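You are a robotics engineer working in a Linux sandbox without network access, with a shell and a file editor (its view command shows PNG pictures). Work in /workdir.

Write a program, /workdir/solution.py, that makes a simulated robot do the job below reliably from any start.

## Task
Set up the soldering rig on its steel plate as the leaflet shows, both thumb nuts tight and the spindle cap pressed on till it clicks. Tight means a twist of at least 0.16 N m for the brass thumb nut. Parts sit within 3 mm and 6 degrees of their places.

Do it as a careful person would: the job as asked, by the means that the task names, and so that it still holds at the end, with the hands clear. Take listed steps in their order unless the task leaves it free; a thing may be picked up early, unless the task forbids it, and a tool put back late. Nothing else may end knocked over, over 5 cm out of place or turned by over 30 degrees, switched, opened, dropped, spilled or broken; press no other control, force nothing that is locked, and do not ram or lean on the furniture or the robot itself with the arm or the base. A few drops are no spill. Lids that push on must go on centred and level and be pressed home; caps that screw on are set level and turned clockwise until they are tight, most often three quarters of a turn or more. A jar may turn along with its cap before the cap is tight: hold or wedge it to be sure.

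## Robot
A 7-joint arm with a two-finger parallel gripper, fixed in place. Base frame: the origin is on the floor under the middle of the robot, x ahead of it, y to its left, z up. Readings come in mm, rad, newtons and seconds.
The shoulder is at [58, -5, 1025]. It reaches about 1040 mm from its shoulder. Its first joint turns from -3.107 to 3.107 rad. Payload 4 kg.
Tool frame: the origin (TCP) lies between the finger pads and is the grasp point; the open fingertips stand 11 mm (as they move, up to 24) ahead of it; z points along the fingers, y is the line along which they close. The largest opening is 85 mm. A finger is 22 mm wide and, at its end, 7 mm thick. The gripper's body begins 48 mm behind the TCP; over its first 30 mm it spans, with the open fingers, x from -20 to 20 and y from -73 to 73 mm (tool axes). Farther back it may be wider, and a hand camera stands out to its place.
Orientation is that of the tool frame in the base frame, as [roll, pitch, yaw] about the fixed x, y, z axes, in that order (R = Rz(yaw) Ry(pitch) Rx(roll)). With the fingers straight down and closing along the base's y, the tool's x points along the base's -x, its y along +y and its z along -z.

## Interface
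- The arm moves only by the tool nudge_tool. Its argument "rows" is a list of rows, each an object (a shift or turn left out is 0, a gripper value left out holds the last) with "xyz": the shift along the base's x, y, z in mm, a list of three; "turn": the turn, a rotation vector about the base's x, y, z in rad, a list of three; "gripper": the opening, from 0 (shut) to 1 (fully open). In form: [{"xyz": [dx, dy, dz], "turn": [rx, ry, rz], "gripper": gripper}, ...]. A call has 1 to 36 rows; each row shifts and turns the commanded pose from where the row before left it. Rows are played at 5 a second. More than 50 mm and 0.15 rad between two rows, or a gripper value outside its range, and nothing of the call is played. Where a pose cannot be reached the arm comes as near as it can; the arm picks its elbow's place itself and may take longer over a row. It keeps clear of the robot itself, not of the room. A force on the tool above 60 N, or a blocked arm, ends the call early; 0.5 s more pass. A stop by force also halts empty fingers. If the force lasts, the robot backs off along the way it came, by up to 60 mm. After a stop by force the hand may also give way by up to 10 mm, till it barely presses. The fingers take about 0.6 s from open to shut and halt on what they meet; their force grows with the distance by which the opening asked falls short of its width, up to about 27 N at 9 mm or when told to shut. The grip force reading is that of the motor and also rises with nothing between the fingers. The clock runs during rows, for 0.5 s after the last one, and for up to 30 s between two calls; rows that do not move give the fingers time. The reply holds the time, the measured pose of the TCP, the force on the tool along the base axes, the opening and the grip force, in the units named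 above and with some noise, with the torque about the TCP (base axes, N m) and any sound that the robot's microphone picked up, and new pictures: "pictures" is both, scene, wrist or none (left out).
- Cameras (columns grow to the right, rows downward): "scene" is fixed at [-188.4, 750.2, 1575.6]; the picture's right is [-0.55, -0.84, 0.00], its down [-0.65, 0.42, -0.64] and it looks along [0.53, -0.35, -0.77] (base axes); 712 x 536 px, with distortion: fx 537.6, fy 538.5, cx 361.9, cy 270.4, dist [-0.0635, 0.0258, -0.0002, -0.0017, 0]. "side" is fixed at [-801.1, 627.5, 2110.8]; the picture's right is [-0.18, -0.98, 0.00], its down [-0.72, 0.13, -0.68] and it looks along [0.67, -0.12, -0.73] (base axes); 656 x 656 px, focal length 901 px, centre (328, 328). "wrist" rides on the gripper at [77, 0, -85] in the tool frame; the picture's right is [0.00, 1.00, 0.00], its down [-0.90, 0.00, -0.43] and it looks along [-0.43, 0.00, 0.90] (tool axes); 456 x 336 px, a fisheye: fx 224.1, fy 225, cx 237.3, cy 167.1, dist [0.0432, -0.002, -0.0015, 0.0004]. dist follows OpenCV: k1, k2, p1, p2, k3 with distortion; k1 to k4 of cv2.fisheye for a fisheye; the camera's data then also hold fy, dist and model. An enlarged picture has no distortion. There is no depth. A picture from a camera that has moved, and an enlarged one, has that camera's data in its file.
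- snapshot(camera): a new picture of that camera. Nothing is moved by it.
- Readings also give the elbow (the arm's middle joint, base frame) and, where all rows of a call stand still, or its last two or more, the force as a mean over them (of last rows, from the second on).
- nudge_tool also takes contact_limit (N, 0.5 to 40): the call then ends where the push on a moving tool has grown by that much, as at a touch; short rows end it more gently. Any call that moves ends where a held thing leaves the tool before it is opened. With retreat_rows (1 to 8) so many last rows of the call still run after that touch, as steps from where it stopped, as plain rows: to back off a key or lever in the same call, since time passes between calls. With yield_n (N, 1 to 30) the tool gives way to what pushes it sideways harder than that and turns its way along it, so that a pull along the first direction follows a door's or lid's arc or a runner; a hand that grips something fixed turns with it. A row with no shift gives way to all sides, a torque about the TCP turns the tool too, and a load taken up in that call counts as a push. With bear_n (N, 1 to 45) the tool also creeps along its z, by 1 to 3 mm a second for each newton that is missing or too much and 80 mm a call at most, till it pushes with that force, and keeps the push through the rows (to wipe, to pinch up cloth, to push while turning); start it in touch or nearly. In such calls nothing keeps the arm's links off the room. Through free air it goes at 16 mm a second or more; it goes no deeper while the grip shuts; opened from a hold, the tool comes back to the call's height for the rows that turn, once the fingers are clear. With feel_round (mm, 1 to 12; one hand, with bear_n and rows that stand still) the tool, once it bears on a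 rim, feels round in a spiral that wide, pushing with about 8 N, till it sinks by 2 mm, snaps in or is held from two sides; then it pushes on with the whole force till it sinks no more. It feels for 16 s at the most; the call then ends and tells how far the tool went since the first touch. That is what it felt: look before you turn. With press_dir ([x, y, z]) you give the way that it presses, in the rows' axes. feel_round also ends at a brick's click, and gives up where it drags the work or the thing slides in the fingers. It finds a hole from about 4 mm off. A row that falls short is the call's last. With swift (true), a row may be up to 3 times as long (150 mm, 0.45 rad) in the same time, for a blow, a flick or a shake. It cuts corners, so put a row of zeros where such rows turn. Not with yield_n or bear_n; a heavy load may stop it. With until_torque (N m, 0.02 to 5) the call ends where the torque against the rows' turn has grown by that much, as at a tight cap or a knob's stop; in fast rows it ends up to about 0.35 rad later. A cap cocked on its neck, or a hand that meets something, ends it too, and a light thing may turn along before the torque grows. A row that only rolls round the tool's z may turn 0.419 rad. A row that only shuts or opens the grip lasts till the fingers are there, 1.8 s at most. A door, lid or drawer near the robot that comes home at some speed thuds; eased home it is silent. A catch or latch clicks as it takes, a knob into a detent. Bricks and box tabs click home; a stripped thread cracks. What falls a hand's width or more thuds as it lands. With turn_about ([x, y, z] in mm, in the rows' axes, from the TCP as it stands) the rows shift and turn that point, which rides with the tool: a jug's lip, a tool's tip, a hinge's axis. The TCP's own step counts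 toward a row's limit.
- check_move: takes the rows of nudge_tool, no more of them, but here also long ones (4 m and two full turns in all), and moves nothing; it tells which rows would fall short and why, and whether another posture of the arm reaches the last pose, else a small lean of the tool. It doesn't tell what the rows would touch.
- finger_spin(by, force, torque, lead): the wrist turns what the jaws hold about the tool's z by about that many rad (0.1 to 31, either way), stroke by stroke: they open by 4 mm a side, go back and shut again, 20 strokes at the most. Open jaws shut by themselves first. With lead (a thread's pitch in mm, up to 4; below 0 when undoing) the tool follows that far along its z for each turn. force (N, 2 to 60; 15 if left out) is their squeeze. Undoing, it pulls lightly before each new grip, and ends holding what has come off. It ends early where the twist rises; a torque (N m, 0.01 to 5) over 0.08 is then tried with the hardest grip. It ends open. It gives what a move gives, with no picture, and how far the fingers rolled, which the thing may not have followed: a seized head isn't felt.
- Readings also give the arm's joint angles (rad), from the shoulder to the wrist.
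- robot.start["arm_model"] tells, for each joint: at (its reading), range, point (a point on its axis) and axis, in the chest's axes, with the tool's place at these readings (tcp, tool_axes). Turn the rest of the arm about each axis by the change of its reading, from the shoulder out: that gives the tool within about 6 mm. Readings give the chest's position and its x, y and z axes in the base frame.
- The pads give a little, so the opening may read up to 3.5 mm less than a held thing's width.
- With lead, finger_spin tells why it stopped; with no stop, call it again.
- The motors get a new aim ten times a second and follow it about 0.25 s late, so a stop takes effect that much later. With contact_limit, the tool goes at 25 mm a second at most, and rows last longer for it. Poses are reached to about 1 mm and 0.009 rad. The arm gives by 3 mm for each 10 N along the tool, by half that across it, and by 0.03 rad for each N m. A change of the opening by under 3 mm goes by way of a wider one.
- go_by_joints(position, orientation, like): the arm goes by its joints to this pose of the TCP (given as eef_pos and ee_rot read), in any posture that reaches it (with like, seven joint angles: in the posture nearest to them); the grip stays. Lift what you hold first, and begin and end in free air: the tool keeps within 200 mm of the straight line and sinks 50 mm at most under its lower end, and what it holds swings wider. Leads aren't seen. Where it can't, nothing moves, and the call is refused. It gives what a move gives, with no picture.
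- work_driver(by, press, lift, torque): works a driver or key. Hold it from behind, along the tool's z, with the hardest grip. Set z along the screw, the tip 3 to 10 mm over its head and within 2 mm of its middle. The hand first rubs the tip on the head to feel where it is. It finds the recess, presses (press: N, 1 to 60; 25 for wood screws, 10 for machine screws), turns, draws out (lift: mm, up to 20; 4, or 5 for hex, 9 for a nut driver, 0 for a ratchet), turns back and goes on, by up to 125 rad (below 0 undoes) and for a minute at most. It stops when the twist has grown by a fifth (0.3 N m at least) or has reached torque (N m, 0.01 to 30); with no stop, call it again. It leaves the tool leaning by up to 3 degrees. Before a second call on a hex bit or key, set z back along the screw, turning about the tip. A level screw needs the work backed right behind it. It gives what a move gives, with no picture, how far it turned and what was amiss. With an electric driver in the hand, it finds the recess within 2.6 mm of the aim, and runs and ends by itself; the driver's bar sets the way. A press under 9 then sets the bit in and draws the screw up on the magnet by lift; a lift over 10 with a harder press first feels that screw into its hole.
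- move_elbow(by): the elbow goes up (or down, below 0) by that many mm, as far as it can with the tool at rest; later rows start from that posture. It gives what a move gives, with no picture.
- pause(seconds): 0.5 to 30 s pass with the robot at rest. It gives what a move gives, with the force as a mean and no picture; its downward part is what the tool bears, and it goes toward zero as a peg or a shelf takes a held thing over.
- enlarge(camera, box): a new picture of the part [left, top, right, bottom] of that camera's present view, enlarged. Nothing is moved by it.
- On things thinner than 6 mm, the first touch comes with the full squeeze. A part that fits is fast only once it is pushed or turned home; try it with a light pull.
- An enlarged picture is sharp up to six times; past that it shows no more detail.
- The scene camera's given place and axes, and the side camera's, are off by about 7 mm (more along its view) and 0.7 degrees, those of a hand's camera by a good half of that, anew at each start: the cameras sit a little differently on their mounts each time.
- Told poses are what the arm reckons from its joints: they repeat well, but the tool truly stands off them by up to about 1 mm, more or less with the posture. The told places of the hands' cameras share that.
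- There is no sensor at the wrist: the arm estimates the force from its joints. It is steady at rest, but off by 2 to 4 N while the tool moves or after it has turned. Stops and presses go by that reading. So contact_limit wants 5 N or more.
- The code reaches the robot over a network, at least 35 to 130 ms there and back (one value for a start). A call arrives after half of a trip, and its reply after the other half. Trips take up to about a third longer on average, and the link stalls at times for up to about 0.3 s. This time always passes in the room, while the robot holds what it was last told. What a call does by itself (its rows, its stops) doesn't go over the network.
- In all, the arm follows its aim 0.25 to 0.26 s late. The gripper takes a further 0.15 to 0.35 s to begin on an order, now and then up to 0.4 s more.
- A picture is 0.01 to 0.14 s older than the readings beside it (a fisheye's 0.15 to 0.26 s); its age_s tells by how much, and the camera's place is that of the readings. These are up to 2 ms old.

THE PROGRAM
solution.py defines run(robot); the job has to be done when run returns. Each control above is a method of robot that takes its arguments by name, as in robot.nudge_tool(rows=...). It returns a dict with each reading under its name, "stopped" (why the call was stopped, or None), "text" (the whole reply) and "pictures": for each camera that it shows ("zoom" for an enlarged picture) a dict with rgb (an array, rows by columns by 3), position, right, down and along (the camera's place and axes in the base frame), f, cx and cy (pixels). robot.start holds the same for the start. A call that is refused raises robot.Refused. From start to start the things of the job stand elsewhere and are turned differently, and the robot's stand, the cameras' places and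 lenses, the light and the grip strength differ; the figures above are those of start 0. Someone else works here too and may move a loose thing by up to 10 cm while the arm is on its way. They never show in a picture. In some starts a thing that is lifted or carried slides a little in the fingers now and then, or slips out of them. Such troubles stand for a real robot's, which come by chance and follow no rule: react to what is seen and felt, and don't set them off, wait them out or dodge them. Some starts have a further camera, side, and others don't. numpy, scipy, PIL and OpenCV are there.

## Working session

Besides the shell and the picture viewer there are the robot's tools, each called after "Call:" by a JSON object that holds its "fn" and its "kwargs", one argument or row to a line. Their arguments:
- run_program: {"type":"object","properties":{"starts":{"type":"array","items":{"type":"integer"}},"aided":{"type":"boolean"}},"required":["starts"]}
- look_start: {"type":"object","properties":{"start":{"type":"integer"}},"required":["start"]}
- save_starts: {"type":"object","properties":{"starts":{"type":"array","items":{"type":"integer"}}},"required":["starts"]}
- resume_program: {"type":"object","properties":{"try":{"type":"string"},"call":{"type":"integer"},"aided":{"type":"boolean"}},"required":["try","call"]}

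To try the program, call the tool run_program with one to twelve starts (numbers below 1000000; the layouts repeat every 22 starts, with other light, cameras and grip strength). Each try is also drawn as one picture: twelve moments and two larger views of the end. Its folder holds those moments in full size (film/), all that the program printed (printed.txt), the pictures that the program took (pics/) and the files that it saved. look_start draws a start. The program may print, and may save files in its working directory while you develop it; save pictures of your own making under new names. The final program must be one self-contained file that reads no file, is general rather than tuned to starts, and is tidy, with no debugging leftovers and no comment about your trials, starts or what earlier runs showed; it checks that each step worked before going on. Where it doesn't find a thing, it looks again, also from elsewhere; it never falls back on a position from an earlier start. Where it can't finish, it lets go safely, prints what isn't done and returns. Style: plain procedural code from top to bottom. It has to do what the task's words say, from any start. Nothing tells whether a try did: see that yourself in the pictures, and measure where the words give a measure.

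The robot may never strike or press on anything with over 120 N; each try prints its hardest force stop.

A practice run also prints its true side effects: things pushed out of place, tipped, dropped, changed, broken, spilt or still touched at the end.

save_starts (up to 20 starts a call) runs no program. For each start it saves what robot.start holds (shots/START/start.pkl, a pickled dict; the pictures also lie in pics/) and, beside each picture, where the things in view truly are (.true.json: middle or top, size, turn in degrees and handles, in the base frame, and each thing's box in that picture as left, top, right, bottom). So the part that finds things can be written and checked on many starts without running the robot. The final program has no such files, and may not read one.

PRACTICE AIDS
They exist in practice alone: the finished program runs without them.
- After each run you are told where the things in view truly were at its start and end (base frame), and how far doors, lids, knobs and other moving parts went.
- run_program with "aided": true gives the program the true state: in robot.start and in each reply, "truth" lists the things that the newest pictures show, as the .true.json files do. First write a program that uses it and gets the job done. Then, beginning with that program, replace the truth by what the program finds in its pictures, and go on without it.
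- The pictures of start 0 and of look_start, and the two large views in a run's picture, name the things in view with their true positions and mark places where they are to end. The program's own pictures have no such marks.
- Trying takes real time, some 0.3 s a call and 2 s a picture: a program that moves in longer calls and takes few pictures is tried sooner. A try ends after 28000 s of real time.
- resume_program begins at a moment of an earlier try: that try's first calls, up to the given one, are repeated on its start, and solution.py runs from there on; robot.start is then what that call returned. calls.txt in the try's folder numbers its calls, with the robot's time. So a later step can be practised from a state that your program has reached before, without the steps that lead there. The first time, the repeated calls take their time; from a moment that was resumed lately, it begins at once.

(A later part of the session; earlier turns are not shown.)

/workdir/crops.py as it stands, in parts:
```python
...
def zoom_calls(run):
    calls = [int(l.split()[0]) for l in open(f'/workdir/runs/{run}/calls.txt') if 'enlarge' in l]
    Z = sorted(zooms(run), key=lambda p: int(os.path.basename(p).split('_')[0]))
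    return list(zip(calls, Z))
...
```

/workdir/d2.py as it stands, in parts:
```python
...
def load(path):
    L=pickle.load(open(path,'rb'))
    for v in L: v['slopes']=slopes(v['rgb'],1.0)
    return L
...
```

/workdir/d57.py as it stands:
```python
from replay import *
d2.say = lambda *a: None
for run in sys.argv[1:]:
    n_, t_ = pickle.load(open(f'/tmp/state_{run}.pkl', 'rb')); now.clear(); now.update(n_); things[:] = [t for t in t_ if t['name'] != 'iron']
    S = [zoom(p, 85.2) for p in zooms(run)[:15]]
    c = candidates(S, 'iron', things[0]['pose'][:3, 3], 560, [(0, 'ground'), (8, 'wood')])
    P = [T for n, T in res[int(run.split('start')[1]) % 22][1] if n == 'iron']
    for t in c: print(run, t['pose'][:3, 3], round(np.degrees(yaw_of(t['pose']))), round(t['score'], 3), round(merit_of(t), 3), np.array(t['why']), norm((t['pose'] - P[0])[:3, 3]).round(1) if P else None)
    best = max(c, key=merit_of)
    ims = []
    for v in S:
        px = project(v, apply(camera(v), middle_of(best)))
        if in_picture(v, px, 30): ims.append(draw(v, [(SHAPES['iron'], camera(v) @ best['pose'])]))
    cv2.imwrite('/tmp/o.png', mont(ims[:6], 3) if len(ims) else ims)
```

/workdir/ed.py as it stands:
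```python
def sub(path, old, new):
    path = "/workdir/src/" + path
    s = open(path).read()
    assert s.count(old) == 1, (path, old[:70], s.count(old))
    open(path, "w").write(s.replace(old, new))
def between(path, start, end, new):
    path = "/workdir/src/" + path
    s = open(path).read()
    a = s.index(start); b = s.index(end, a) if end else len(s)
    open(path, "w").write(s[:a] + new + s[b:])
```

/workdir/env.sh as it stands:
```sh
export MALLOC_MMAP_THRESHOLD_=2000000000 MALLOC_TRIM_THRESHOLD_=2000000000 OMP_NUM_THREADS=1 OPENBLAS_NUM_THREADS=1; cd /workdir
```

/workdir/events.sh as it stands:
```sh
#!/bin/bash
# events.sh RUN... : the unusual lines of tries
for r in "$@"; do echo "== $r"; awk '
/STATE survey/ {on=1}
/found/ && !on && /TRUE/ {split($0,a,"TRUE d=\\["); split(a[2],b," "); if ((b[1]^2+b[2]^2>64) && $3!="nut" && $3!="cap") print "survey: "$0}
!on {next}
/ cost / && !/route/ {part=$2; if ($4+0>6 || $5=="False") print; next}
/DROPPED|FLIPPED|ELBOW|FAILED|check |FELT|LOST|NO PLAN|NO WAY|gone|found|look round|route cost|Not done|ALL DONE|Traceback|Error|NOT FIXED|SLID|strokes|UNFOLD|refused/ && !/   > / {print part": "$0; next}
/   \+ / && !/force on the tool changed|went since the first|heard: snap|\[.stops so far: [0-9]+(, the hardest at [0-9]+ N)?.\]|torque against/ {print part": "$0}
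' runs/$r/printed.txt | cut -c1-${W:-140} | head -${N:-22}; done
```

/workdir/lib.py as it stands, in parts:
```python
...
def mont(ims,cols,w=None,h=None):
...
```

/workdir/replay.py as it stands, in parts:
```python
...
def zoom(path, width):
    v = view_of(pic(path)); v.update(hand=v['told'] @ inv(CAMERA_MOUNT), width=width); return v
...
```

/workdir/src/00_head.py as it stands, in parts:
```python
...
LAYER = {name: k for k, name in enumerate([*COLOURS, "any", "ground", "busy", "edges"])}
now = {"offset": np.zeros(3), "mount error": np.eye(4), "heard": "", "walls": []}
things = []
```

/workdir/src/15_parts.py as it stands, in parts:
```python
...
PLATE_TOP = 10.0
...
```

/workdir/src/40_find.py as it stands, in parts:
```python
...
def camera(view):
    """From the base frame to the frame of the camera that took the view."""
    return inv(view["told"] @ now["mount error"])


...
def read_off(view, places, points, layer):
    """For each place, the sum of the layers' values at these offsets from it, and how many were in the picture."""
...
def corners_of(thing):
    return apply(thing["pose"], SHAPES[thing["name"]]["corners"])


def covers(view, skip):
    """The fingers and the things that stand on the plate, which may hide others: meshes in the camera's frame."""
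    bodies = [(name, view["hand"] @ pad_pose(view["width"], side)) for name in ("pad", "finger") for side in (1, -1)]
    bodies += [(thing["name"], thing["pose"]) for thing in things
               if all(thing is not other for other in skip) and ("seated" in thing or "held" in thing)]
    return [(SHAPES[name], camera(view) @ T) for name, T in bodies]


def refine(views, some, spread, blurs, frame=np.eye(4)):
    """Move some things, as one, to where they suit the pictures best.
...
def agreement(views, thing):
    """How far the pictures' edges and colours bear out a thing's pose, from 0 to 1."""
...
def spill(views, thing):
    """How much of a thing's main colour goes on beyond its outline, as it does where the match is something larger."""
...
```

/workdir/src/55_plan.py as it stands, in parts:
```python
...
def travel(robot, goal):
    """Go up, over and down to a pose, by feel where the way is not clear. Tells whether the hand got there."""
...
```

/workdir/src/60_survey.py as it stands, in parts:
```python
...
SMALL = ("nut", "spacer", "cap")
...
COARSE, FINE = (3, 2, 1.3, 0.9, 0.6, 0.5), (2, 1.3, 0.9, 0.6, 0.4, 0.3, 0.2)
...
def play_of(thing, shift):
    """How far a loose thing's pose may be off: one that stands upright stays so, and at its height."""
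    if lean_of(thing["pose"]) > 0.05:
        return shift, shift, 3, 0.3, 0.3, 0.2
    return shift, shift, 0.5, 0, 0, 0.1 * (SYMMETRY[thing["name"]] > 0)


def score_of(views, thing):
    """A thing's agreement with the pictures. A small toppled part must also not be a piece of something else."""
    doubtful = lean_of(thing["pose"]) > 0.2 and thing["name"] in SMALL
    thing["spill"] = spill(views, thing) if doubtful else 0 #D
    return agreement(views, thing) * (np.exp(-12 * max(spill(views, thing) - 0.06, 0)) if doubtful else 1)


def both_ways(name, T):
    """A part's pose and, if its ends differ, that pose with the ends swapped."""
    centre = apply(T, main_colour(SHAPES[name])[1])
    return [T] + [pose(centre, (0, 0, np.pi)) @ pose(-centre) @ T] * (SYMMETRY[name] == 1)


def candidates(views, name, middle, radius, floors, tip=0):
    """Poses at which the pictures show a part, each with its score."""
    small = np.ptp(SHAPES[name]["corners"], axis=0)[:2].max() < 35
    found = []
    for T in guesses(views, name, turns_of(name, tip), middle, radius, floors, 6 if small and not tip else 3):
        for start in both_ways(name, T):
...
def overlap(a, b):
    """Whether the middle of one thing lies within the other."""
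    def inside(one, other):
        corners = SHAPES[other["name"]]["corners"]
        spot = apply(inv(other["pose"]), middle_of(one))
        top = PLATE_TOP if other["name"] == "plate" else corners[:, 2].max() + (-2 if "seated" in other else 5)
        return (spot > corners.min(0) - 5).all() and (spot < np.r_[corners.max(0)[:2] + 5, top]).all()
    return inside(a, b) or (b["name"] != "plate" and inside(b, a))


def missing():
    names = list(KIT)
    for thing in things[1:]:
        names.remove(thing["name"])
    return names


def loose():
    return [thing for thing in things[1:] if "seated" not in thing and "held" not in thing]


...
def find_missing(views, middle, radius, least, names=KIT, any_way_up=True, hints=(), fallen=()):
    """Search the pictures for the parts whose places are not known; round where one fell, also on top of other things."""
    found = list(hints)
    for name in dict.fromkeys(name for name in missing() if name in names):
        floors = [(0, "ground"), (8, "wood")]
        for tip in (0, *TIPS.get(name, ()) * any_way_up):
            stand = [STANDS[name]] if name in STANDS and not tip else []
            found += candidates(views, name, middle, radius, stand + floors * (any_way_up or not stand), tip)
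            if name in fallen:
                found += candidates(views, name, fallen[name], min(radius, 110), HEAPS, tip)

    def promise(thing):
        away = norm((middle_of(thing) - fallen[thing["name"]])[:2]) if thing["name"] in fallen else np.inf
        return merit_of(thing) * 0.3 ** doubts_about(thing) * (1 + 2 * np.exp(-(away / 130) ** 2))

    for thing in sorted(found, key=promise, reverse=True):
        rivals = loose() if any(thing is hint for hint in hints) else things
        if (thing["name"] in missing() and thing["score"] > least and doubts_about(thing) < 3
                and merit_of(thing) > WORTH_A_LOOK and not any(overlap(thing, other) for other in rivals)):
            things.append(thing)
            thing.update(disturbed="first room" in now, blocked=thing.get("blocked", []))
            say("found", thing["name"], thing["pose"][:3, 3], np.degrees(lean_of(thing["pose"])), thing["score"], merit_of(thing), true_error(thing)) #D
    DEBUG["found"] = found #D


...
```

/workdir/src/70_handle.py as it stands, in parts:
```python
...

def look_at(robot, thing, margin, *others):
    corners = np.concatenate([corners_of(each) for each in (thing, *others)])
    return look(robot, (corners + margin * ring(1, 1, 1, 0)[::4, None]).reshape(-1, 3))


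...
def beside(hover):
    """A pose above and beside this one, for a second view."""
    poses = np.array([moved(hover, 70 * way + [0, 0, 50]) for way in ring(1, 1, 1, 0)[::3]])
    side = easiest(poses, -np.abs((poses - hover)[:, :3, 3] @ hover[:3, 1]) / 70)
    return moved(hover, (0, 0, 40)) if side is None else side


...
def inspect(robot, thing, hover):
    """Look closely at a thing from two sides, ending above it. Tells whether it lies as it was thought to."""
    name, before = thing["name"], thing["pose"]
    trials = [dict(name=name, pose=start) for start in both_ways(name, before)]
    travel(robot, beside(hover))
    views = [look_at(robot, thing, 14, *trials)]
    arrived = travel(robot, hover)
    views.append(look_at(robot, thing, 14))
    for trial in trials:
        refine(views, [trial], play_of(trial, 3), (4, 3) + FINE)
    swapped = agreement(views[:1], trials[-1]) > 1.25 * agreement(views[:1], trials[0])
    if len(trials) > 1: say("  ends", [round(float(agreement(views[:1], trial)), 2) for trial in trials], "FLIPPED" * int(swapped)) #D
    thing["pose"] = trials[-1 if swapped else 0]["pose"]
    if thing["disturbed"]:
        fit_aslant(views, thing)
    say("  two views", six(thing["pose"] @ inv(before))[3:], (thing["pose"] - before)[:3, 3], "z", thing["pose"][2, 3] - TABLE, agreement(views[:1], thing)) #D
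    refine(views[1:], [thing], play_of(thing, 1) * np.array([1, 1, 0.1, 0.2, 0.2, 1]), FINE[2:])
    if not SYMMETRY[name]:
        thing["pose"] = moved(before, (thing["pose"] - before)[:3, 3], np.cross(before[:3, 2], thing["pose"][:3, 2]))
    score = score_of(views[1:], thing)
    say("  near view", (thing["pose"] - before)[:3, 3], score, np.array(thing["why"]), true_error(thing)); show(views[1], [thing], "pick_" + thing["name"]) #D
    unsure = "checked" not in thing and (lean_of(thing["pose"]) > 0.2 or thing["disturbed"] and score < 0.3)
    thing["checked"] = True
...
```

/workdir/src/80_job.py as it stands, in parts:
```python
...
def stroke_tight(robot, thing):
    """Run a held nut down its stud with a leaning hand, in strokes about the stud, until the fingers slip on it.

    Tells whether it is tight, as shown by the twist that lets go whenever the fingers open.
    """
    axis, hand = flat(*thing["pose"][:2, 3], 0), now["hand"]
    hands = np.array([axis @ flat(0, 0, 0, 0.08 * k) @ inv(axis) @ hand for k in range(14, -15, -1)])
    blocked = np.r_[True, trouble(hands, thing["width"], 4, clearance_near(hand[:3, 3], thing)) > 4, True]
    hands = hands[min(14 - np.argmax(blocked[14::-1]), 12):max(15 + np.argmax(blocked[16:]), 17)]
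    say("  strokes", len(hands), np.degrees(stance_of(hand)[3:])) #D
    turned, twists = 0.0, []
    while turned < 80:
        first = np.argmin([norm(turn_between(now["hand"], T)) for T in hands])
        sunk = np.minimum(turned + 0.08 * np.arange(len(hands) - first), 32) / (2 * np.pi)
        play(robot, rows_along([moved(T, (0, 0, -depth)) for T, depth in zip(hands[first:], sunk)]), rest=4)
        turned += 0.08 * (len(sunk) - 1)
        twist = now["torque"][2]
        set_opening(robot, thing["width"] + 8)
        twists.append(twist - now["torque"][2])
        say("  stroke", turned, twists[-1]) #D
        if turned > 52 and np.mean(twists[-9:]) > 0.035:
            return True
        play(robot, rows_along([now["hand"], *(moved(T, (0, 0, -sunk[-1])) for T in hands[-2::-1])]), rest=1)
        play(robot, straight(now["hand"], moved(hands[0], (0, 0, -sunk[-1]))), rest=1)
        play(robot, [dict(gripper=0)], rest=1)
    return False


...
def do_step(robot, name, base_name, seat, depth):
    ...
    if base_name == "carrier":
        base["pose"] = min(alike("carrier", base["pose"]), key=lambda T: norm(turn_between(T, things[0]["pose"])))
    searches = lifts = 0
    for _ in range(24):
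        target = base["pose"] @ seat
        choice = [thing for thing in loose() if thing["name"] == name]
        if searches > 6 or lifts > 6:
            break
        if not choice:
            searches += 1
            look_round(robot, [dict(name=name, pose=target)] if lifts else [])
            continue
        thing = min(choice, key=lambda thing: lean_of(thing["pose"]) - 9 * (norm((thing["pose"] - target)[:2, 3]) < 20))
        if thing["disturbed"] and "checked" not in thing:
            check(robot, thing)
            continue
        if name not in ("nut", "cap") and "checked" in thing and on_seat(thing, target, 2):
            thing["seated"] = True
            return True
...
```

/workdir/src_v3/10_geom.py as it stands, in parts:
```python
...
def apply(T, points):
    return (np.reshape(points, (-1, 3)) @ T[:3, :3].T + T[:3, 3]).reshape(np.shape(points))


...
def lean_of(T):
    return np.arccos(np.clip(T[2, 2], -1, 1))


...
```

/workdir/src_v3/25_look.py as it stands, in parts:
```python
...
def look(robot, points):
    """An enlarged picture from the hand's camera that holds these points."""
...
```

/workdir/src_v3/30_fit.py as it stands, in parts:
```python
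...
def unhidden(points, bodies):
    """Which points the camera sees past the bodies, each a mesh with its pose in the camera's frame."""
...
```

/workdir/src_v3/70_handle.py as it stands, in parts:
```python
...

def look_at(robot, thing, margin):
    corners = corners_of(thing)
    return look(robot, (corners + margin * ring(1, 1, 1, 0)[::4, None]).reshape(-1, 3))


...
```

```bash
. /workdir/env.sh; W=150 N=30 ./events.sh 032_start{68,71,74,75,79,80,83,85} | grep -v "hardest press\|move_elbow\|ELBOW"; sed -n '/^\[205\] found/,/STATE 2/p' runs/032_start82/printed.txt | cut -c1-160 | head -40; grep -a -h "ends \[" runs/032_start*/printed.txt | awk '{printf "%s%s ", $3, $4}'; grep -a "stroke " runs/032_start68/printed.txt | awk '{printf "%s/%s ", $3, $4}'
```

```text
== 032_start68
carrier: [106]   FELT [-0.9   0.14  0.49] [ 1.2 -0.5  0.2]
clamp: [158]   FELT [ 1.23 -1.65  1.26] [-0.5  1.3  1. ]
nut: [211]   FELT [-0.61 -0.72  1.42] [ 0.5 -0.5 -0.1]
nut: [211]   strokes 22 [-178.27   22.69   -0.32]
[442] dish cost 6.03 False gap 6 pick [-191.72   20.      0.  ] place [-282.92   20.      0.  ]
[464] dish cost 36.86 True gap 6 pick [-102.14   30.     -0.  ] place [-162.54   29.99    0.01]
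dish: [478]   route cost 66 True False
tin: [550] look round 0.59
tin: [550] found tin [780.63 267.93 740.07] 0.0 0.16 0.16 TRUE d=[ 0.4 -1.9 -0.1] tilt=0/0
tin: [550] check tin [780.63 267.93 740.07] 0.16 835.0
tin: [569]   route cost 54 True False
iron: ALL DONE 359.073237339
== 032_start71
spacer: [53]   FELT [-1.37  0.67  1.49] [-1.8  1.2  5.9]
carrier: [107]   FELT [-0.8  -0.48  0.15] [0.  0.3 2.1]
[190] nut cost 5.56 False gap 6 pick [-182.14   10.     -0.  ] place [-291.56   10.      0.  ]
tin: [371]   route cost 72 True False
iron: ALL DONE 309.669413337
== 032_start74
carrier: [113]   FELT [-0.51 -0.72  0.42] [-0.4  0.6  1. ]
clamp: [191]   FELT [-0.03  0.54 -0.54] [-0.3  0.3  1.6]
tin: [345]   route cost 115 True False
iron: ALL DONE 291.102228467
== 032_start75
clamp: [190]   FELT [-1.08  1.    0.28] [-0.8 -0.8  1.2]
[194] nut cost 6.42 False gap 6 pick [-178.16   25.     -0.  ] place [-116.56   25.      0.  ]
nut: [257] look round 0.56
nut: [257] found nut [295.99 768.56 740.04] 0.0 0.38 0.38 TRUE d=[  45.  -273.6   42.6] tilt=0/0
nut: [257] check nut [295.99 768.56 740.04] 0.38 835.0
[263] nut cost 6.29 False gap 6 pick [-177.87   20.     -0.  ] place [-267.65   20.     -0.  ]
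nut: [273] found nut [296.56 769.07 740.41] 0.0 0.33 0.33 TRUE d=[  44.4 -274.1   42.2] tilt=0/0
tin: [408]   route cost 93 True False
tin: [418]   FELT [-0.5  -0.63  2.09] [-0.9  2.4  1.2]
iron: ALL DONE 394.185084964
== 032_start79
carrier: [137]   up or down SLID 0.3 0.57 [-0.14  0.03 -5.4 ]
carrier: [141]   up or down SLID 0.33 0.58 [-0.13  0.03 -5.39]
clamp: [224]   FELT [-1.19  0.07  0.19] [ 0.2  0.3 -0.6]
tin: [377]   route cost 92 True False
iron: ALL DONE 386.266999486
== 032_start80
carrier: [95]   up or down SLID 0.21 0.52 [-0.09  0.04 -5.71]
carrier: [99]   up or down SLID 0.26 0.54 [-0.12  0.05 -5.66]
carrier: [104]   FELT [-0.3  -1.29  0.55] [0.6 1.7 1. ]
clamp: [157]   FELT [-0.68 -0.18 -0.33] [-0.7 -1.4  1.4]
jar: [312]   up or down SLID 0.64 0.66 [ 0.47 -0.22 -1.35]
jar: [316]   up or down SLID 0.68 0.7 [ 0.38 -0.35 -1.32]
tin: [339]   route cost 76 True False
iron: ALL DONE 286.133176636
== 032_start83
spacer: [80]   FELT [-1.09 -0.58  2.22] [5.2 5.3 5.9]
spacer: [81]   FELT [-0.69 -0.28  1.82] [4.4 7.  7.7]
spacer: [85]   NOT FIXED True
spacer: [85] check spacer [522.28 338.6  749.59] 0.43 835.0
spacer: [93] found spacer [521.92 340.3  750.57] 0.21 0.3 0.3 TRUE d=[-1.  -0.3  0.4] tilt=0/0
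carrier: [116]   FELT [ 0.23 -0.3  -1.04] [-0.7  1.2  3.2]
tin: [345]    + nudge_tool ['stopped in row 6: the held thing left the tool; the commanded pose is now the measured one']
tin: [346]   LOST 0.0 [802.06 344.08 797.7 ]
tin: [371] look round 0.57
tin: [371] found tin [799.35 341.29 740.16] 0.0 0.15 0.15 TRUE d=[ 0.7 -2.3 -0.2] tilt=0/0
tin: [371] check tin [799.35 341.29 740.16] 0.15 835.0
tin: [378] found tin [824.65 285.12 740.05] 0.0 0.25 0.25 TRUE d=[-0.6  0.9 -0.1] tilt=0/0
tin: [378] check tin [824.65 285.12 740.05] 0.25 835.0
iron: ALL DONE 427.321755319
== 032_start85
spacer: [49] found spacer [ 20.19 522.53 748.6 ] 0.0 0.36 0.36 TRUE d=[ 0.8 -1.5 -0.6] tilt=0/0
carrier: [118]   FELT [-1.4  -0.84  0.75] [ 0.8 -0.7  1.1]
[200] nut cost 5.48 False gap 6 pick [-180.19   10.     -0.  ] place [-288.87   10.      0.  ]
[283] cradle cost 11.2 True gap 6 pick [-291.04  -15.     -0.  ] place [-193.93  -15.     -0.  ]
tin: [386]   route cost 78 True False
tin: [397]   FELT [-0.58  1.09  0.54] [-1.7  0.3  7.1]
iron: ALL DONE 306.92876774
[205] found carrier [626.18  89.09 762.47] 5.88 0.17 0.16 TRUE d=[0.4 1.9 1. ] tilt=6/6
[205] carrier cost 0.13 True gap 6 pick [-184.08   -5.87   -0.44] place [-183.74   -0.     -0.  ]
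[212]   aslant 0.16 0.16 [0.   0.   0.01] [ 0.01 -0.   -0.  ]
[212]   two views [-0.2   0.09  0.06] [0.7  0.6  0.41] z 22.89 0.14
[212]   near view [0.69 0.64 0.35] 0.16 [0.43 0.75] TRUE d=[-0.3  1.2  0.7] tilt=6/6
[214]   down [ 0.04  0.11  1.05 -0.28  0.12 -0.12] [0.1 0.  1.6]
[215]   gripped 56.0 56 [-0.06  0.01  0.96 -0.18  0.12  0.28] [0.1 1.1 0.6]
[218]   as gripped 0.0 TRUE d=[0.6 0.8 0.3] tilt=6/6
[218]   up or down 0.53 0.39 [-0.22  0.03 -1.14]
[218]   turned 0.53 TRUE d=[0.3 0.7 0.3] tilt=6/6
[218]   in hand [ 0.22 -0.04 -0.01] -0.22 0.53 TRUE d=[0.3 0.7 0.3] tilt=6/6
[222]   as gripped 0.0 TRUE d=[-0.1  0.9  0.7] tilt=1/1
[222]   up or down 0.54 0.43 [-0.09  0.03 -1.04]
[222]   turned 0.54 TRUE d=[-0.2  0.9  0.8] tilt=1/1
[222]   in hand [ 0.27 -0.02  0.01] -0.09 0.54 TRUE d=[-0.1  0.9  0.8] tilt=1/1
[223]   rig [ 0.27 -0.6  -0.04] [ 0.   -0.   -0.04] 0.48 TRUE d=[ 0.1  1.1 -0.4] tilt=0/0
[225]   aim [-0.05 -0.02 25.45] [ 1.4  0.3 -0.1]
[226]   lowered [-0.35 -0.22 -2.65] [-0.9  0.9 -1.4]
[229]   rig [-0.06  0.02 -0.27] [-0.01  0.    0.03] 0.4 TRUE d=[ 0.1  1.1 -0.2] tilt=0/0
[230]   up or down 0.32 0.07 [ 0.04 -0.66  4.05]
[230]   placed [-0.04  0.99 -0.07] [ 0.03 -0.09  1.06] 0.08 [0.31 0.7 ] TRUE d=[ 0.1 -0.5 -4.2] tilt=6/0
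[230]   aslant 0.08 0.06 [ 3.06 -2.92  5.27] [-2.62 -2.45 -2.56]
[230] STATE 2
[0.44,0.28] [0.46,0.1] [0.42,0.1] [0.29,0.33] [0.48,0.21] [0.38,0.09] [0.44,0.08] [0.24,0.3] [0.37,0.17] [0.38,0.09] [0.34,0.08] [0.44,0.15] [0.2,0.1] [0.55,0.25] [0.45,0.09] [0.39,0.12] [0.24,0.21] [0.52,0.23] [0.48,0.11] [0.31,0.11] [0.34,0.34] [0.51,0.22] [0.39,0.1] [0.47,0.11] [0.26,0.26] [0.47,0.2] [0.24,0.03] [0.2,0.09] [0.22,0.03] [0.26,0.04] [0.13,0.05] [0.33,0.06] [0.03,0.02] [0.09,0.03] [0.07,0.03] [0.36,0.03] [0.35,0.03] [0.35,0.03] [0.34,0.27] [0.53,0.24] [0.35,0.09] [0.29,0.08] [0.18,0.05] [0.47,0.24] [0.51,0.09] [0.48,0.1] [0.27,0.32] 0.88/-0.02 2.56/-0.12 4.24/0.04 5.92/0.07 7.6/0.06 9.28/0.04 10.96/-0.06 12.64/-0.03 14.32/0.0 16.0/-0.04 17.68/-0.03 19.36/0.04 21.04/0.05 22.72/-0.1 24.4/0.08 26.08/-0.03 27.76/0.04 29.44/0.06 31.12/0.02 32.8/-0.01 34.48/0.01 36.16/-0.03 37.84/-0.05 39.52/-0.17 41.2/-0.06 42.88/-0.12 44.56/-0.03 46.24/0.02 47.92/0.02 49.6/-0.01 51.28/0.01 52.96/0.22 54.64/0.01 56.32/0.09 58.0/0.31 
```

```bash
. /workdir/env.sh; cp -r src src_v4; python3 - <<'E'
from ed import *
between("70_handle.py", "    name, before = thing[\"name\"]", "    if thing[\"disturbed\"]:\n        fit_aslant", '''    name, before, views = thing["name"], thing["pose"], []
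    for goal in (beside(hover), hover):
        arrived = travel(robot, goal)
        views.append(look_at(robot, thing, 14))
    refine(views, [thing], play_of(thing, 3), (4, 3) + FINE)
''')
sub("70_handle.py", '''def look_at(robot, thing, margin, *others):
    corners = np.concatenate([corners_of(each) for each in (thing, *others)])
    return look(robot, (corners + margin''', '''def look_at(robot, thing, margin):
    return look(robot, (corners_of(thing) + margin''')
between("60_survey.py", "def score_of(", "def both_ways", '''def score_of(views, thing):
    """A thing's agreement with the pictures.

    A small toppled part must also not be a piece of something else, and the iron must show its black collar.
    """
    score = agreement(views, thing)
    thing["spill"] = 0 #D
    if thing["name"] in SMALL and lean_of(thing["pose"]) > 0.2:
        score *= np.exp(-12 * max(spill(views, thing) - 0.06, 0))
    if thing["name"] == "iron":
        collar = apply(thing["pose"], [(x, 0, 9.5) for x in (20, 22, 24)])
        black, count = sum(read_off(view, np.zeros((1, 3)), collar, LAYER["black"])[:, 0] for view in views)
        thing["spill"] = black / (count + 0.5) #D
        score *= np.clip(4 * black / (count + 0.5), 0.2, 1)
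    return score


''')
sub("60_survey.py", '''        top = PLATE_TOP if other["name"] == "plate" else corners[:, 2].max() + (-2 if "seated" in other else 5)
''', '''        margin = 25 if one["name"] == other["name"] else -2 if "seated" in other else 5
        top = PLATE_TOP if other["name"] == "plate" else corners[:, 2].max() + margin
''')
sub("60_survey.py", '''    """Whether the middle of one thing lies within the other."""''', '''    """Whether the middle of one thing lies within the other or, if they are of a kind, right above it."""''')
sub("60_survey.py", '''        rivals = loose() if any(thing is hint for hint in hints) else things
''', '''        twins = [other for other in things if other["name"] == thing["name"]]
        rivals = loose() + twins if any(thing is hint for hint in hints) else things
''')
sub("80_job.py", '''        if not choice:
            searches += 1
''', '''        if not choice or (name in missing() and searches < lifts):
            searches += 1
''')
sub("80_job.py", "if turned > 52 and np.mean(twists[-9:]) > 0.035:", "if turned > 64 and np.mean(twists[-9:]) > 0.035:")
sub("80_job.py", "while turned < 80:", "while turned < 95:")
E
./build.sh; cat crops.py | head -20; cat > d59.py <<'E'
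from replay import *
from crops import zoom_calls
d2.say = lambda *a: None
for run in sys.argv[1:]:
    c, n_, t_ = pickle.load(open(f'/workdir/runs/{run}/state_15.pkl', 'rb')); now.clear(); now.update(n_); things[:] = t_
    iron = [t for t in things if t['name'] == 'iron'][0]
    Z = [p for p, k in zoom_calls(run) if k > c][:2]
    V = [zoom(p, 31) for p in Z]; out = []
    for T in both_ways('iron', iron['pose']):
        t = dict(name='iron', pose=T); refine(V, [t], play_of(t, 3), (4, 3) + FINE)
        for vs in (V[:1], V[1:], V): out.append(f"{score_of(vs, t):.2f}({t['spill']:.2f})")
        out.append('|')
    print(run, *out, flush=True)
E
```

```text
1899 solution.py
from replay import *
import os
def zoom_calls(run):
    calls = [int(l.split()[0]) for l in open(f'/workdir/runs/{run}/calls.txt') if 'enlarge' in l]
    Z = sorted(zooms(run), key=lambda p: int(os.path.basename(p).split('_')[0]))
    return list(zip(calls, Z))
def crop(run, spot, first, n=1, half=75, size=300):
    out = []
    for call, p in zoom_calls(run):
        if call < first: continue
        j = json.load(open(p[:-4] + '.json'))
        R = np.c_[j['right'], j['down'], j['along']]; q = (np.array(spot) - j['position']) @ R
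        u = j['f'] * q[:2] / q[2] + [j['cx'], j['cy']]
        im = cv2.imread(p); h, w = im.shape[:2]
        r = half * j['f'] / q[2]
        if q[2] > 0 and .6 * r < u[0] < w - .6 * r and .6 * r < u[1] < h - .6 * r:
            M = np.array([[size / 2 / r, 0, size / 2 - u[0] * size / 2 / r], [0, size / 2 / r, size / 2 - u[1] * size / 2 / r]])
            t = cv2.convertScaleAbs(cv2.warpAffine(im, M, (size, size)), alpha=1.25); cv2.putText(t, f'{run[-2:]} {call}', (4, 16), 0, .55, (0, 0, 255), 2); out.append(t)
            if len(out) == n: break
    return out + [np.zeros((size, size, 3), 'u1')] * (n - len(out))
```

```bash
. /workdir/env.sh; sed -i 's/for p, k in zoom_calls/for k, p in zoom_calls/' d59.py; python3 d59.py 032_start{68,71,74,75,79,80,83,85} 031_start{41,47,55,40,37} & sed -i "s/np.array(t\['why'\]), norm/np.array(t['why']), round(t['spill'], 2), norm/" d57.py; python3 d57.py 026_start54 028_start52 028_start53 028_start62 028_start56 028_start63 | awk 'NR%6==1 || NR%6==2' > /tmp/b.txt; wait; cat /tmp/b.txt
```

```text
032_start68 0.29(0.59) 0.34(0.68) 0.34(0.68) | 0.07(0.00) 0.05(0.00) 0.06(0.00) |
032_start71 0.24(0.71) 0.32(0.71) 0.31(0.77) | 0.06(0.00) 0.05(0.00) 0.06(0.00) |
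032_start74 0.33(0.19) 0.08(0.00) 0.19(0.10) | 0.03(0.03) 0.06(0.00) 0.04(0.02) |
032_start75 0.24(0.59) 0.35(0.66) 0.32(0.67) | 0.04(0.00) 0.05(0.00) 0.05(0.00) |
032_start79 0.34(0.65) 0.32(0.67) 0.35(0.71) | 0.07(0.00) 0.05(0.00) 0.06(0.00) |
032_start80 0.26(0.63) 0.34(0.69) 0.32(0.71) | 0.05(0.00) 0.05(0.00) 0.06(0.00) |
032_start83 0.03(0.00) 0.05(0.00) 0.05(0.00) | 0.01(0.00) 0.03(0.00) 0.02(0.00) |
032_start85 0.27(0.48) 0.32(0.60) 0.32(0.58) | 0.06(0.01) 0.06(0.00) 0.06(0.00) |
031_start41 0.32(0.81) 0.29(0.65) 0.33(0.79) | 0.07(0.00) 0.06(0.00) 0.07(0.00) |
031_start47 0.44(0.40) 0.07(0.00) 0.37(0.21) | 0.06(0.00) 0.05(0.00) 0.06(0.00) |
031_start55 0.23(0.57) 0.14(0.13) 0.27(0.38) | 0.05(0.00) 0.04(0.00) 0.05(0.00) |
031_start40 0.38(0.26) 0.07(0.00) 0.22(0.14) | 0.05(0.00) 0.04(0.00) 0.05(0.00) |
031_start37 0.31(0.34) 0.06(0.00) 0.24(0.18) | 0.04(0.00) 0.04(0.00) 0.05(0.00) |
026_start54 [465.79 122.99 739.87] 26 0.243 0.243 [0.58 0.52] 0.71 1.2
026_start54 [399.75  90.12 739.94] -153 0.021 0.015 [0.39 0.48] 0.0 74.2
028_start52 [518.74  31.47 739.87] -167 0.286 0.286 [0.67 0.4 ] 0.6 0.7
028_start52 [589.63  48.27 739.99] 13 0.039 0.039 [0.56 0.37] 0.0 72.9
028_start53 [543.13 248.43 739.59] 46 0.167 0.167 [0.5  0.44] 0.74 1.6
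028_start53 [492.27 194.96 739.73] -133 0.014 0.014 [0.31 0.47] 0.0 72.3
028_start62 [613.23 209.95 739.47] -113 0.229 0.229 [0.55 0.59] 0.51 0.5
028_start62 [642.66 277.96 739.61] 66 0.028 0.028 [0.45 0.49] 0.0 74.3
028_start56 [344.98 121.72 739.81] 144 0.214 0.214 [0.55 0.5 ] 0.71 2.1
028_start56 [402.29  80.49 739.89] -36 0.025 0.025 [0.44 0.42] 0.0 69.5
028_start63 [524.23 352.34 739.81] 46 0.2 0.2 [0.56 0.4 ] 0.29 1.1
028_start63 [472.32 299.38 739.97] -134 0.011 0.011 [0.29 0.45] 0.0 74.6
```

```bash
. /workdir/env.sh; python3 - <<'E'
from ed import *
sub("60_survey.py", "[(x, 0, 9.5) for x in (20, 22, 24)]", "[(x, 0, 14.5) for x in (21, 23, 25)]")
E
python3 d59.py 032_start{68,71,74,75,79,80,83,85} 031_start{41,47,55,40,37} & python3 d57.py 026_start54 028_start52 028_start53 028_start62 028_start56 028_start63 | awk 'NR%6==1 || NR%6==2' > /tmp/b.txt; wait; cat /tmp/b.txt; sed -n '/STATE 15/,$p' runs/032_start83/printed.txt | cut -c1-140 | head -8; python3 - <<'E'
import glob, cv2
from lib import mont
fs = [sorted(glob.glob(f'runs/032_start{s}/d*pick_iron.jpg'))[-1] for s in (83, 74)]
cv2.imwrite('/tmp/o.png', mont(fs, 2, 450, 450))
E
```

```text
032_start68 0.29(0.59) 0.34(0.69) 0.34(0.69) | 0.07(0.00) 0.05(0.00) 0.06(0.00) |
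032_start71 0.24(0.66) 0.32(0.71) 0.31(0.74) | 0.06(0.04) 0.05(0.00) 0.06(0.02) |
032_start74 0.44(0.61) 0.41(0.51) 0.45(0.60) | 0.03(0.02) 0.06(0.00) 0.04(0.01) |
032_start75 0.24(0.63) 0.35(0.66) 0.32(0.69) | 0.04(0.00) 0.05(0.00) 0.05(0.00) |
032_start79 0.34(0.71) 0.32(0.70) 0.35(0.76) | 0.07(0.00) 0.05(0.00) 0.06(0.00) |
032_start80 0.26(0.47) 0.34(0.69) 0.32(0.63) | 0.15(0.14) 0.05(0.00) 0.09(0.08) |
032_start83 0.17(0.25) 0.22(0.22) 0.23(0.25) | 0.01(0.00) 0.03(0.00) 0.02(0.00) |
032_start85 0.27(0.43) 0.32(0.60) 0.32(0.55) | 0.08(0.06) 0.06(0.00) 0.06(0.03) |
031_start41 0.32(0.67) 0.29(0.67) 0.33(0.72) | 0.07(0.00) 0.06(0.00) 0.07(0.00) |
031_start47 0.44(0.53) 0.37(0.54) 0.43(0.58) | 0.06(0.00) 0.05(0.00) 0.06(0.00) |
031_start55 0.23(0.49) 0.14(0.13) 0.27(0.34) | 0.05(0.00) 0.04(0.00) 0.05(0.00) |
031_start40 0.38(0.67) 0.34(0.41) 0.39(0.58) | 0.05(0.00) 0.04(0.00) 0.05(0.00) |
031_start37 0.31(0.39) 0.32(0.40) 0.34(0.42) | 0.04(0.00) 0.04(0.00) 0.05(0.00) |
026_start54 [465.79 122.99 739.87] 26 0.243 0.243 [0.58 0.52] 0.61 1.2
026_start54 [399.75  90.12 739.94] -153 0.021 0.015 [0.39 0.48] 0.0 74.2
028_start52 [518.74  31.47 739.87] -167 0.286 0.286 [0.67 0.4 ] 0.61 0.7
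028_start52 [589.63  48.27 739.99] 13 0.039 0.039 [0.56 0.37] 0.0 72.9
028_start53 [543.13 248.43 739.59] 46 0.167 0.167 [0.5  0.44] 0.75 1.6
028_start53 [492.27 194.96 739.73] -133 0.014 0.014 [0.31 0.47] 0.0 72.3
028_start62 [613.23 209.95 739.47] -113 0.229 0.229 [0.55 0.59] 0.7 0.5
028_start62 [642.66 277.96 739.61] 66 0.028 0.028 [0.45 0.49] 0.0 74.3
028_start56 [344.98 121.72 739.81] 144 0.214 0.214 [0.55 0.5 ] 0.48 2.1
028_start56 [402.29  80.49 739.89] -36 0.025 0.025 [0.44 0.42] 0.0 69.5
028_start63 [524.23 352.34 739.81] 46 0.2 0.2 [0.56 0.4 ] 0.72 1.1
028_start63 [472.32 299.38 739.97] -134 0.011 0.011 [0.29 0.45] 0.0 74.6
[516] STATE 15
[516] iron cost 1.72 True gap 6 pick [-66.95 -10.     0.  ] place [-262.09  -10.02   -0.08]
[523]   ends [0.18, 0.05] 
[523]   two views [0.   0.   0.07] [ 0.18 -1.65 -0.33] z -0.58 0.18
[523]   near view [ 0.14 -1.63 -0.34] 0.26 [0.62 0.47] TRUE d=[ 0.3 -0.3  0.1] tilt=0/0
[525]   down [-0.43  0.15  0.16 -0.29 -0.08  0.18] [-1.4  1.   0.1]
[526]   gripped 18.8 19 [-0.29  0.29  0.13  0.1   0.37  0.07] [-1.1  2.2 -0.6]
[529]   as gripped 0.0 TRUE d=[ 0.6 -1.   0.2] tilt=1/0
```

View /tmp/o.png

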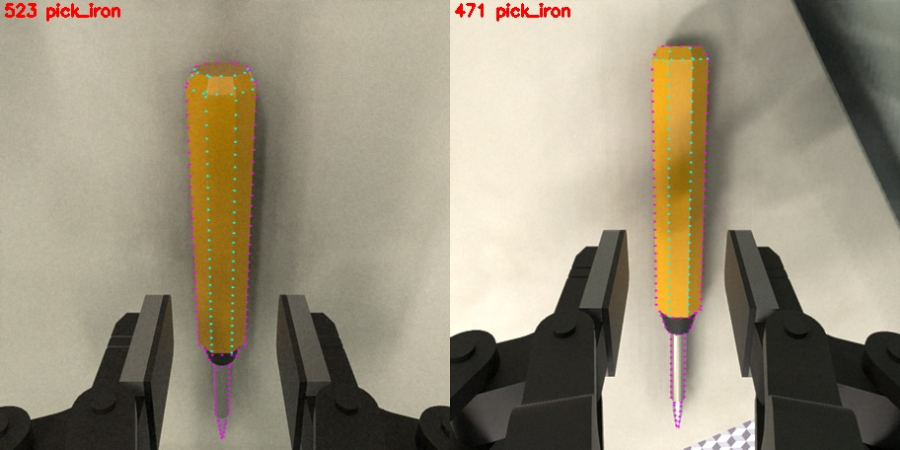

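```bash
. /workdir/env.sh; python3 - <<'E'
from ed import *
between("60_survey.py", "def score_of(", "def both_ways", '''def collar_at_rear(views, iron):
    """Whether the pictures show the iron's black collar at the end where its pose has the rear of the handle."""
    black = np.zeros(2)
    for view, (end, first) in itertools.product(views, enumerate((8, -102))):
        spots = apply(iron["pose"], [(first + x, 0, 14.5) for x in range(0, 22, 2)])
        spots = spots[unhidden(apply(camera(view), spots), covers(view, things))]
        black[end] += read_off(view, np.zeros((1, 3)), spots, LAYER["black"])[0, 0]
    iron["spill"] = black[0] - black[1] #D
    return black[1] > black[0] + 0.2


def score_of(views, thing):
    """A thing's agreement with the pictures. A small toppled part must also not be a piece of something else."""
    score = agreement(views, thing)
    thing["spill"] = 0 #D
    if thing["name"] in SMALL and lean_of(thing["pose"]) > 0.2:
        score *= np.exp(-12 * max(spill(views, thing) - 0.06, 0))
    return score / 2 if thing["name"] == "iron" and collar_at_rear(views, thing) else score


''')
E
python3 d59.py 032_start{68,71,74,75,79,80,83,85} 031_start{41,47,55,40,37} & python3 d57.py 026_start54 028_start52 028_start53 028_start62 | cut -c1-100 > /tmp/b.txt; wait; cat /tmp/b.txt
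```

```text
032_start68 0.29(3.34) 0.34(4.43) 0.34(7.77) | 0.16(-3.62) 0.12(-4.20) 0.15(-7.83) |
032_start71 0.24(4.01) 0.32(4.75) 0.31(8.76) | 0.15(-4.35) 0.14(-4.59) 0.16(-8.94) |
032_start74 0.22(-0.23) 0.41(1.55) 0.45(1.33) | 0.15(0.20) 0.14(-1.71) 0.11(-1.52) |
032_start75 0.24(4.24) 0.35(4.50) 0.32(8.74) | 0.10(-3.90) 0.13(-3.88) 0.13(-7.78) |
032_start79 0.34(4.31) 0.32(5.00) 0.35(9.32) | 0.17(-5.16) 0.13(-4.60) 0.16(-9.76) |
032_start80 0.26(3.99) 0.34(5.01) 0.32(9.00) | 0.13(-3.55) 0.13(-4.71) 0.14(-8.26) |
032_start83 0.17(0.68) 0.26(0.94) 0.23(1.62) | 0.03(-1.04) 0.08(-0.87) 0.05(-1.91) |
032_start85 0.27(2.95) 0.32(3.98) 0.32(6.92) | 0.16(-2.76) 0.14(-3.49) 0.16(-6.24) |
031_start41 0.32(4.95) 0.29(4.98) 0.33(9.94) | 0.18(-5.11) 0.15(-5.02) 0.18(-10.13) |
031_start47 0.44(2.82) 0.37(2.44) 0.43(5.27) | 0.15(-2.77) 0.13(-2.56) 0.15(-5.33) |
031_start55 0.23(3.05) 0.28(1.12) 0.27(4.16) | 0.12(-3.25) 0.11(-1.44) 0.12(-4.69) |
031_start40 0.38(2.78) 0.34(2.32) 0.39(5.10) | 0.11(-3.20) 0.10(-2.30) 0.11(-5.50) |
031_start37 0.31(2.16) 0.32(2.21) 0.34(4.37) | 0.11(-2.31) 0.10(-2.24) 0.11(-4.55) |
026_start54 [465.79 122.99 739.87] 26 0.243 0.243 [0.58 0.52] 2.51 1.2
026_start54 [399.75  90.12 739.94] -153 0.054 0.037 [0.39 0.48] -2.65 74.2
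026_start54 [474.06 130.91 740.02] 29 0.152 0.152 [0.47 0.46] 2.71 11.5
026_start54 [409.88  95.01 739.9 ] -153 0.052 0.052 [0.39 0.45] -2.82 62.9
026_start54 [454.86 118.33 740.04] 27 0.146 0.146 [0.46 0.46] 0.0 12.4
026_start54 [388.12  84.02 739.95] -153 0.052 0.019 [0.29 0.4 ] 0.0 87.3
028_start52 [518.74  31.47 739.87] -167 0.286 0.286 [0.67 0.4 ] 3.55 0.7
028_start52 [589.63  48.27 739.99] 13 0.097 0.097 [0.56 0.37] -3.22 72.9
028_start52 [530.67  34.32 739.97] -167 0.178 0.178 [0.55 0.35] 0.0 12.4
028_start52 [592.36  48.63 739.86] 13 0.1 0.1 [0.57 0.38] -3.26 75.7
028_start52 [579.91  45.83 739.97] 13 0.095 0.095 [0.56 0.36] -3.12 62.9
028_start52 [518.58  31.46 739.9 ] -167 0.282 0.282 [0.67 0.4 ] 3.6 0.7
028_start53 [543.13 248.43 739.59] 46 0.167 0.167 [0.5  0.44] 6.8 1.6
028_start53 [492.27 194.96 739.73] -133 0.034 0.034 [0.31 0.47] -6.97 72.3
028_start53 [549.12 257.04 739.97] 48 0.085 0.085 [0.36 0.44] 6.09 12.0
028_start53 [499.87 203.23 740.02] -133 0.03 0.03 [0.3  0.45] -6.19 61.1
028_start53 [534.56 239.86 740.04] 46 0.072 0.072 [0.35 0.33] 0.0 10.7
028_start53 [482.88 185.26 739.98] -133 0.038 0.038 [0.24 0.41] 0.0 85.8
028_start62 [613.23 209.95 739.47] -113 0.229 0.229 [0.55 0.59] 10.46 0.5
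028_start62 [642.66 277.96 739.61] 66 0.069 0.069 [0.45 0.49] -10.34 74.3
028_start62 [617.84 221.2  739.81] -114 0.06 0.06 [0.42 0.48] -0.2 12.3
028_start62 [647.17 288.56 739.7 ] 66 0.085 0.085 [0.35 0.47] 0.22 85.8
028_start62 [608.01 200.26 739.7 ] -114 0.131 0.131 [0.42 0.55] 8.02 10.9
028_start62 [637.92 267.32 739.78] 66 0.058 0.058 [0.41 0.46] -9.33 62.6
```

```bash
. /workdir/env.sh; for r in runs/02[46]_* runs/03[12]_*; do grep -a "spun" $r/printed.txt | awk '/again/ {printf "%.1f(%.1f) ", s, $4; s=0; next} {s+=$3}'; done; echo; grep -a -h "> finger_spin" runs/02[46]_*/printed.txt runs/03[12]_*/printed.txt | cut -d'>' -f2 | sort | uniq -c; grep -a -h "pressed" runs/03[12]_*/printed.txt | cut -c1-80 | head -30
```

```text
38.1(0.0) 38.2(0.0) 38.1(2.0) 38.7(1.9) 39.5(4.0) 38.3(4.0) 38.2(4.0) 38.1(3.3) 38.1(0.0) 38.1(0.0) 37.7(0.0) 37.8(0.0) 37.8(0.0) 37.8(0.0) 37.9(0.4) 38.1(0.4) 37.9(0.4) 38.0(0.4) 37.7(0.0) 38.0(0.0) 38.0(0.0) 37.8(0.9) 38.1(0.0) 37.7(0.0) 37.9(0.0) 38.3(4.0) 38.2(4.0) 37.7(0.4) 37.9(0.0) 38.1(4.0) 38.7(4.0) 38.1(0.0) 38.1(0.0) 38.2(0.0) 38.0(0.4) 38.0(0.4) 38.0(0.0) 38.1(0.0) 38.2(2.2) 38.0(4.0) 37.9(0.0) 37.8(0.0) 38.2(4.0) 38.5(4.0) 38.8(1.1) 38.1(4.0) 
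     88  finger_spin the twist at the wrist rose to the torque asked for
[2014]   pressed 827.58 [-2.3  1.   0.6] snap
[688]   pressed 828.55 [-1.1  0.5 -0.8] snap
[606]   pressed 829.16 [-0.5 -0.2  1.2] snap
[706]   pressed 830.47 [-1.4  0.   1.6] 
[707]   pressed 830.47 [-1.1  0.9  2.1] 
[708]   pressed 830.47 [-0.5 -0.6  1.6] 
[748]   pressed 828.65 [-0.2 -0.8  0.7] snap
[509]   pressed 827.47 [-2.3  1.8  0.1] snap
[890]   pressed 828.27 [ 0.4 -0.6  0.3] snap
[567]   pressed 827.82 [ 0.  -1.2  0.5] snap
[587]   pressed 827.82 [ 0.5 -0.3  0.8] snap
[683]   pressed 828.32 [-1.3 -1.2  0.3] snap
[485]   pressed 828.88 [-1.5 -0.7  0.1] snap
[460]   pressed 827.38 [ 0.2 -0.8  0.9] snap
[524]   pressed 828.53 [-0.2 -1.1  0.9] snap
[492]   pressed 827.31 [-0.7 -0.2  0.8] snap
[456]   pressed 828.95 [-0.3 -0.7  0.2] snap
[512]   pressed 829.25 [-0.4  0.7  0. ] snap
[509]   pressed 828.47 [-0.6 -1.  -0.2] snap
```

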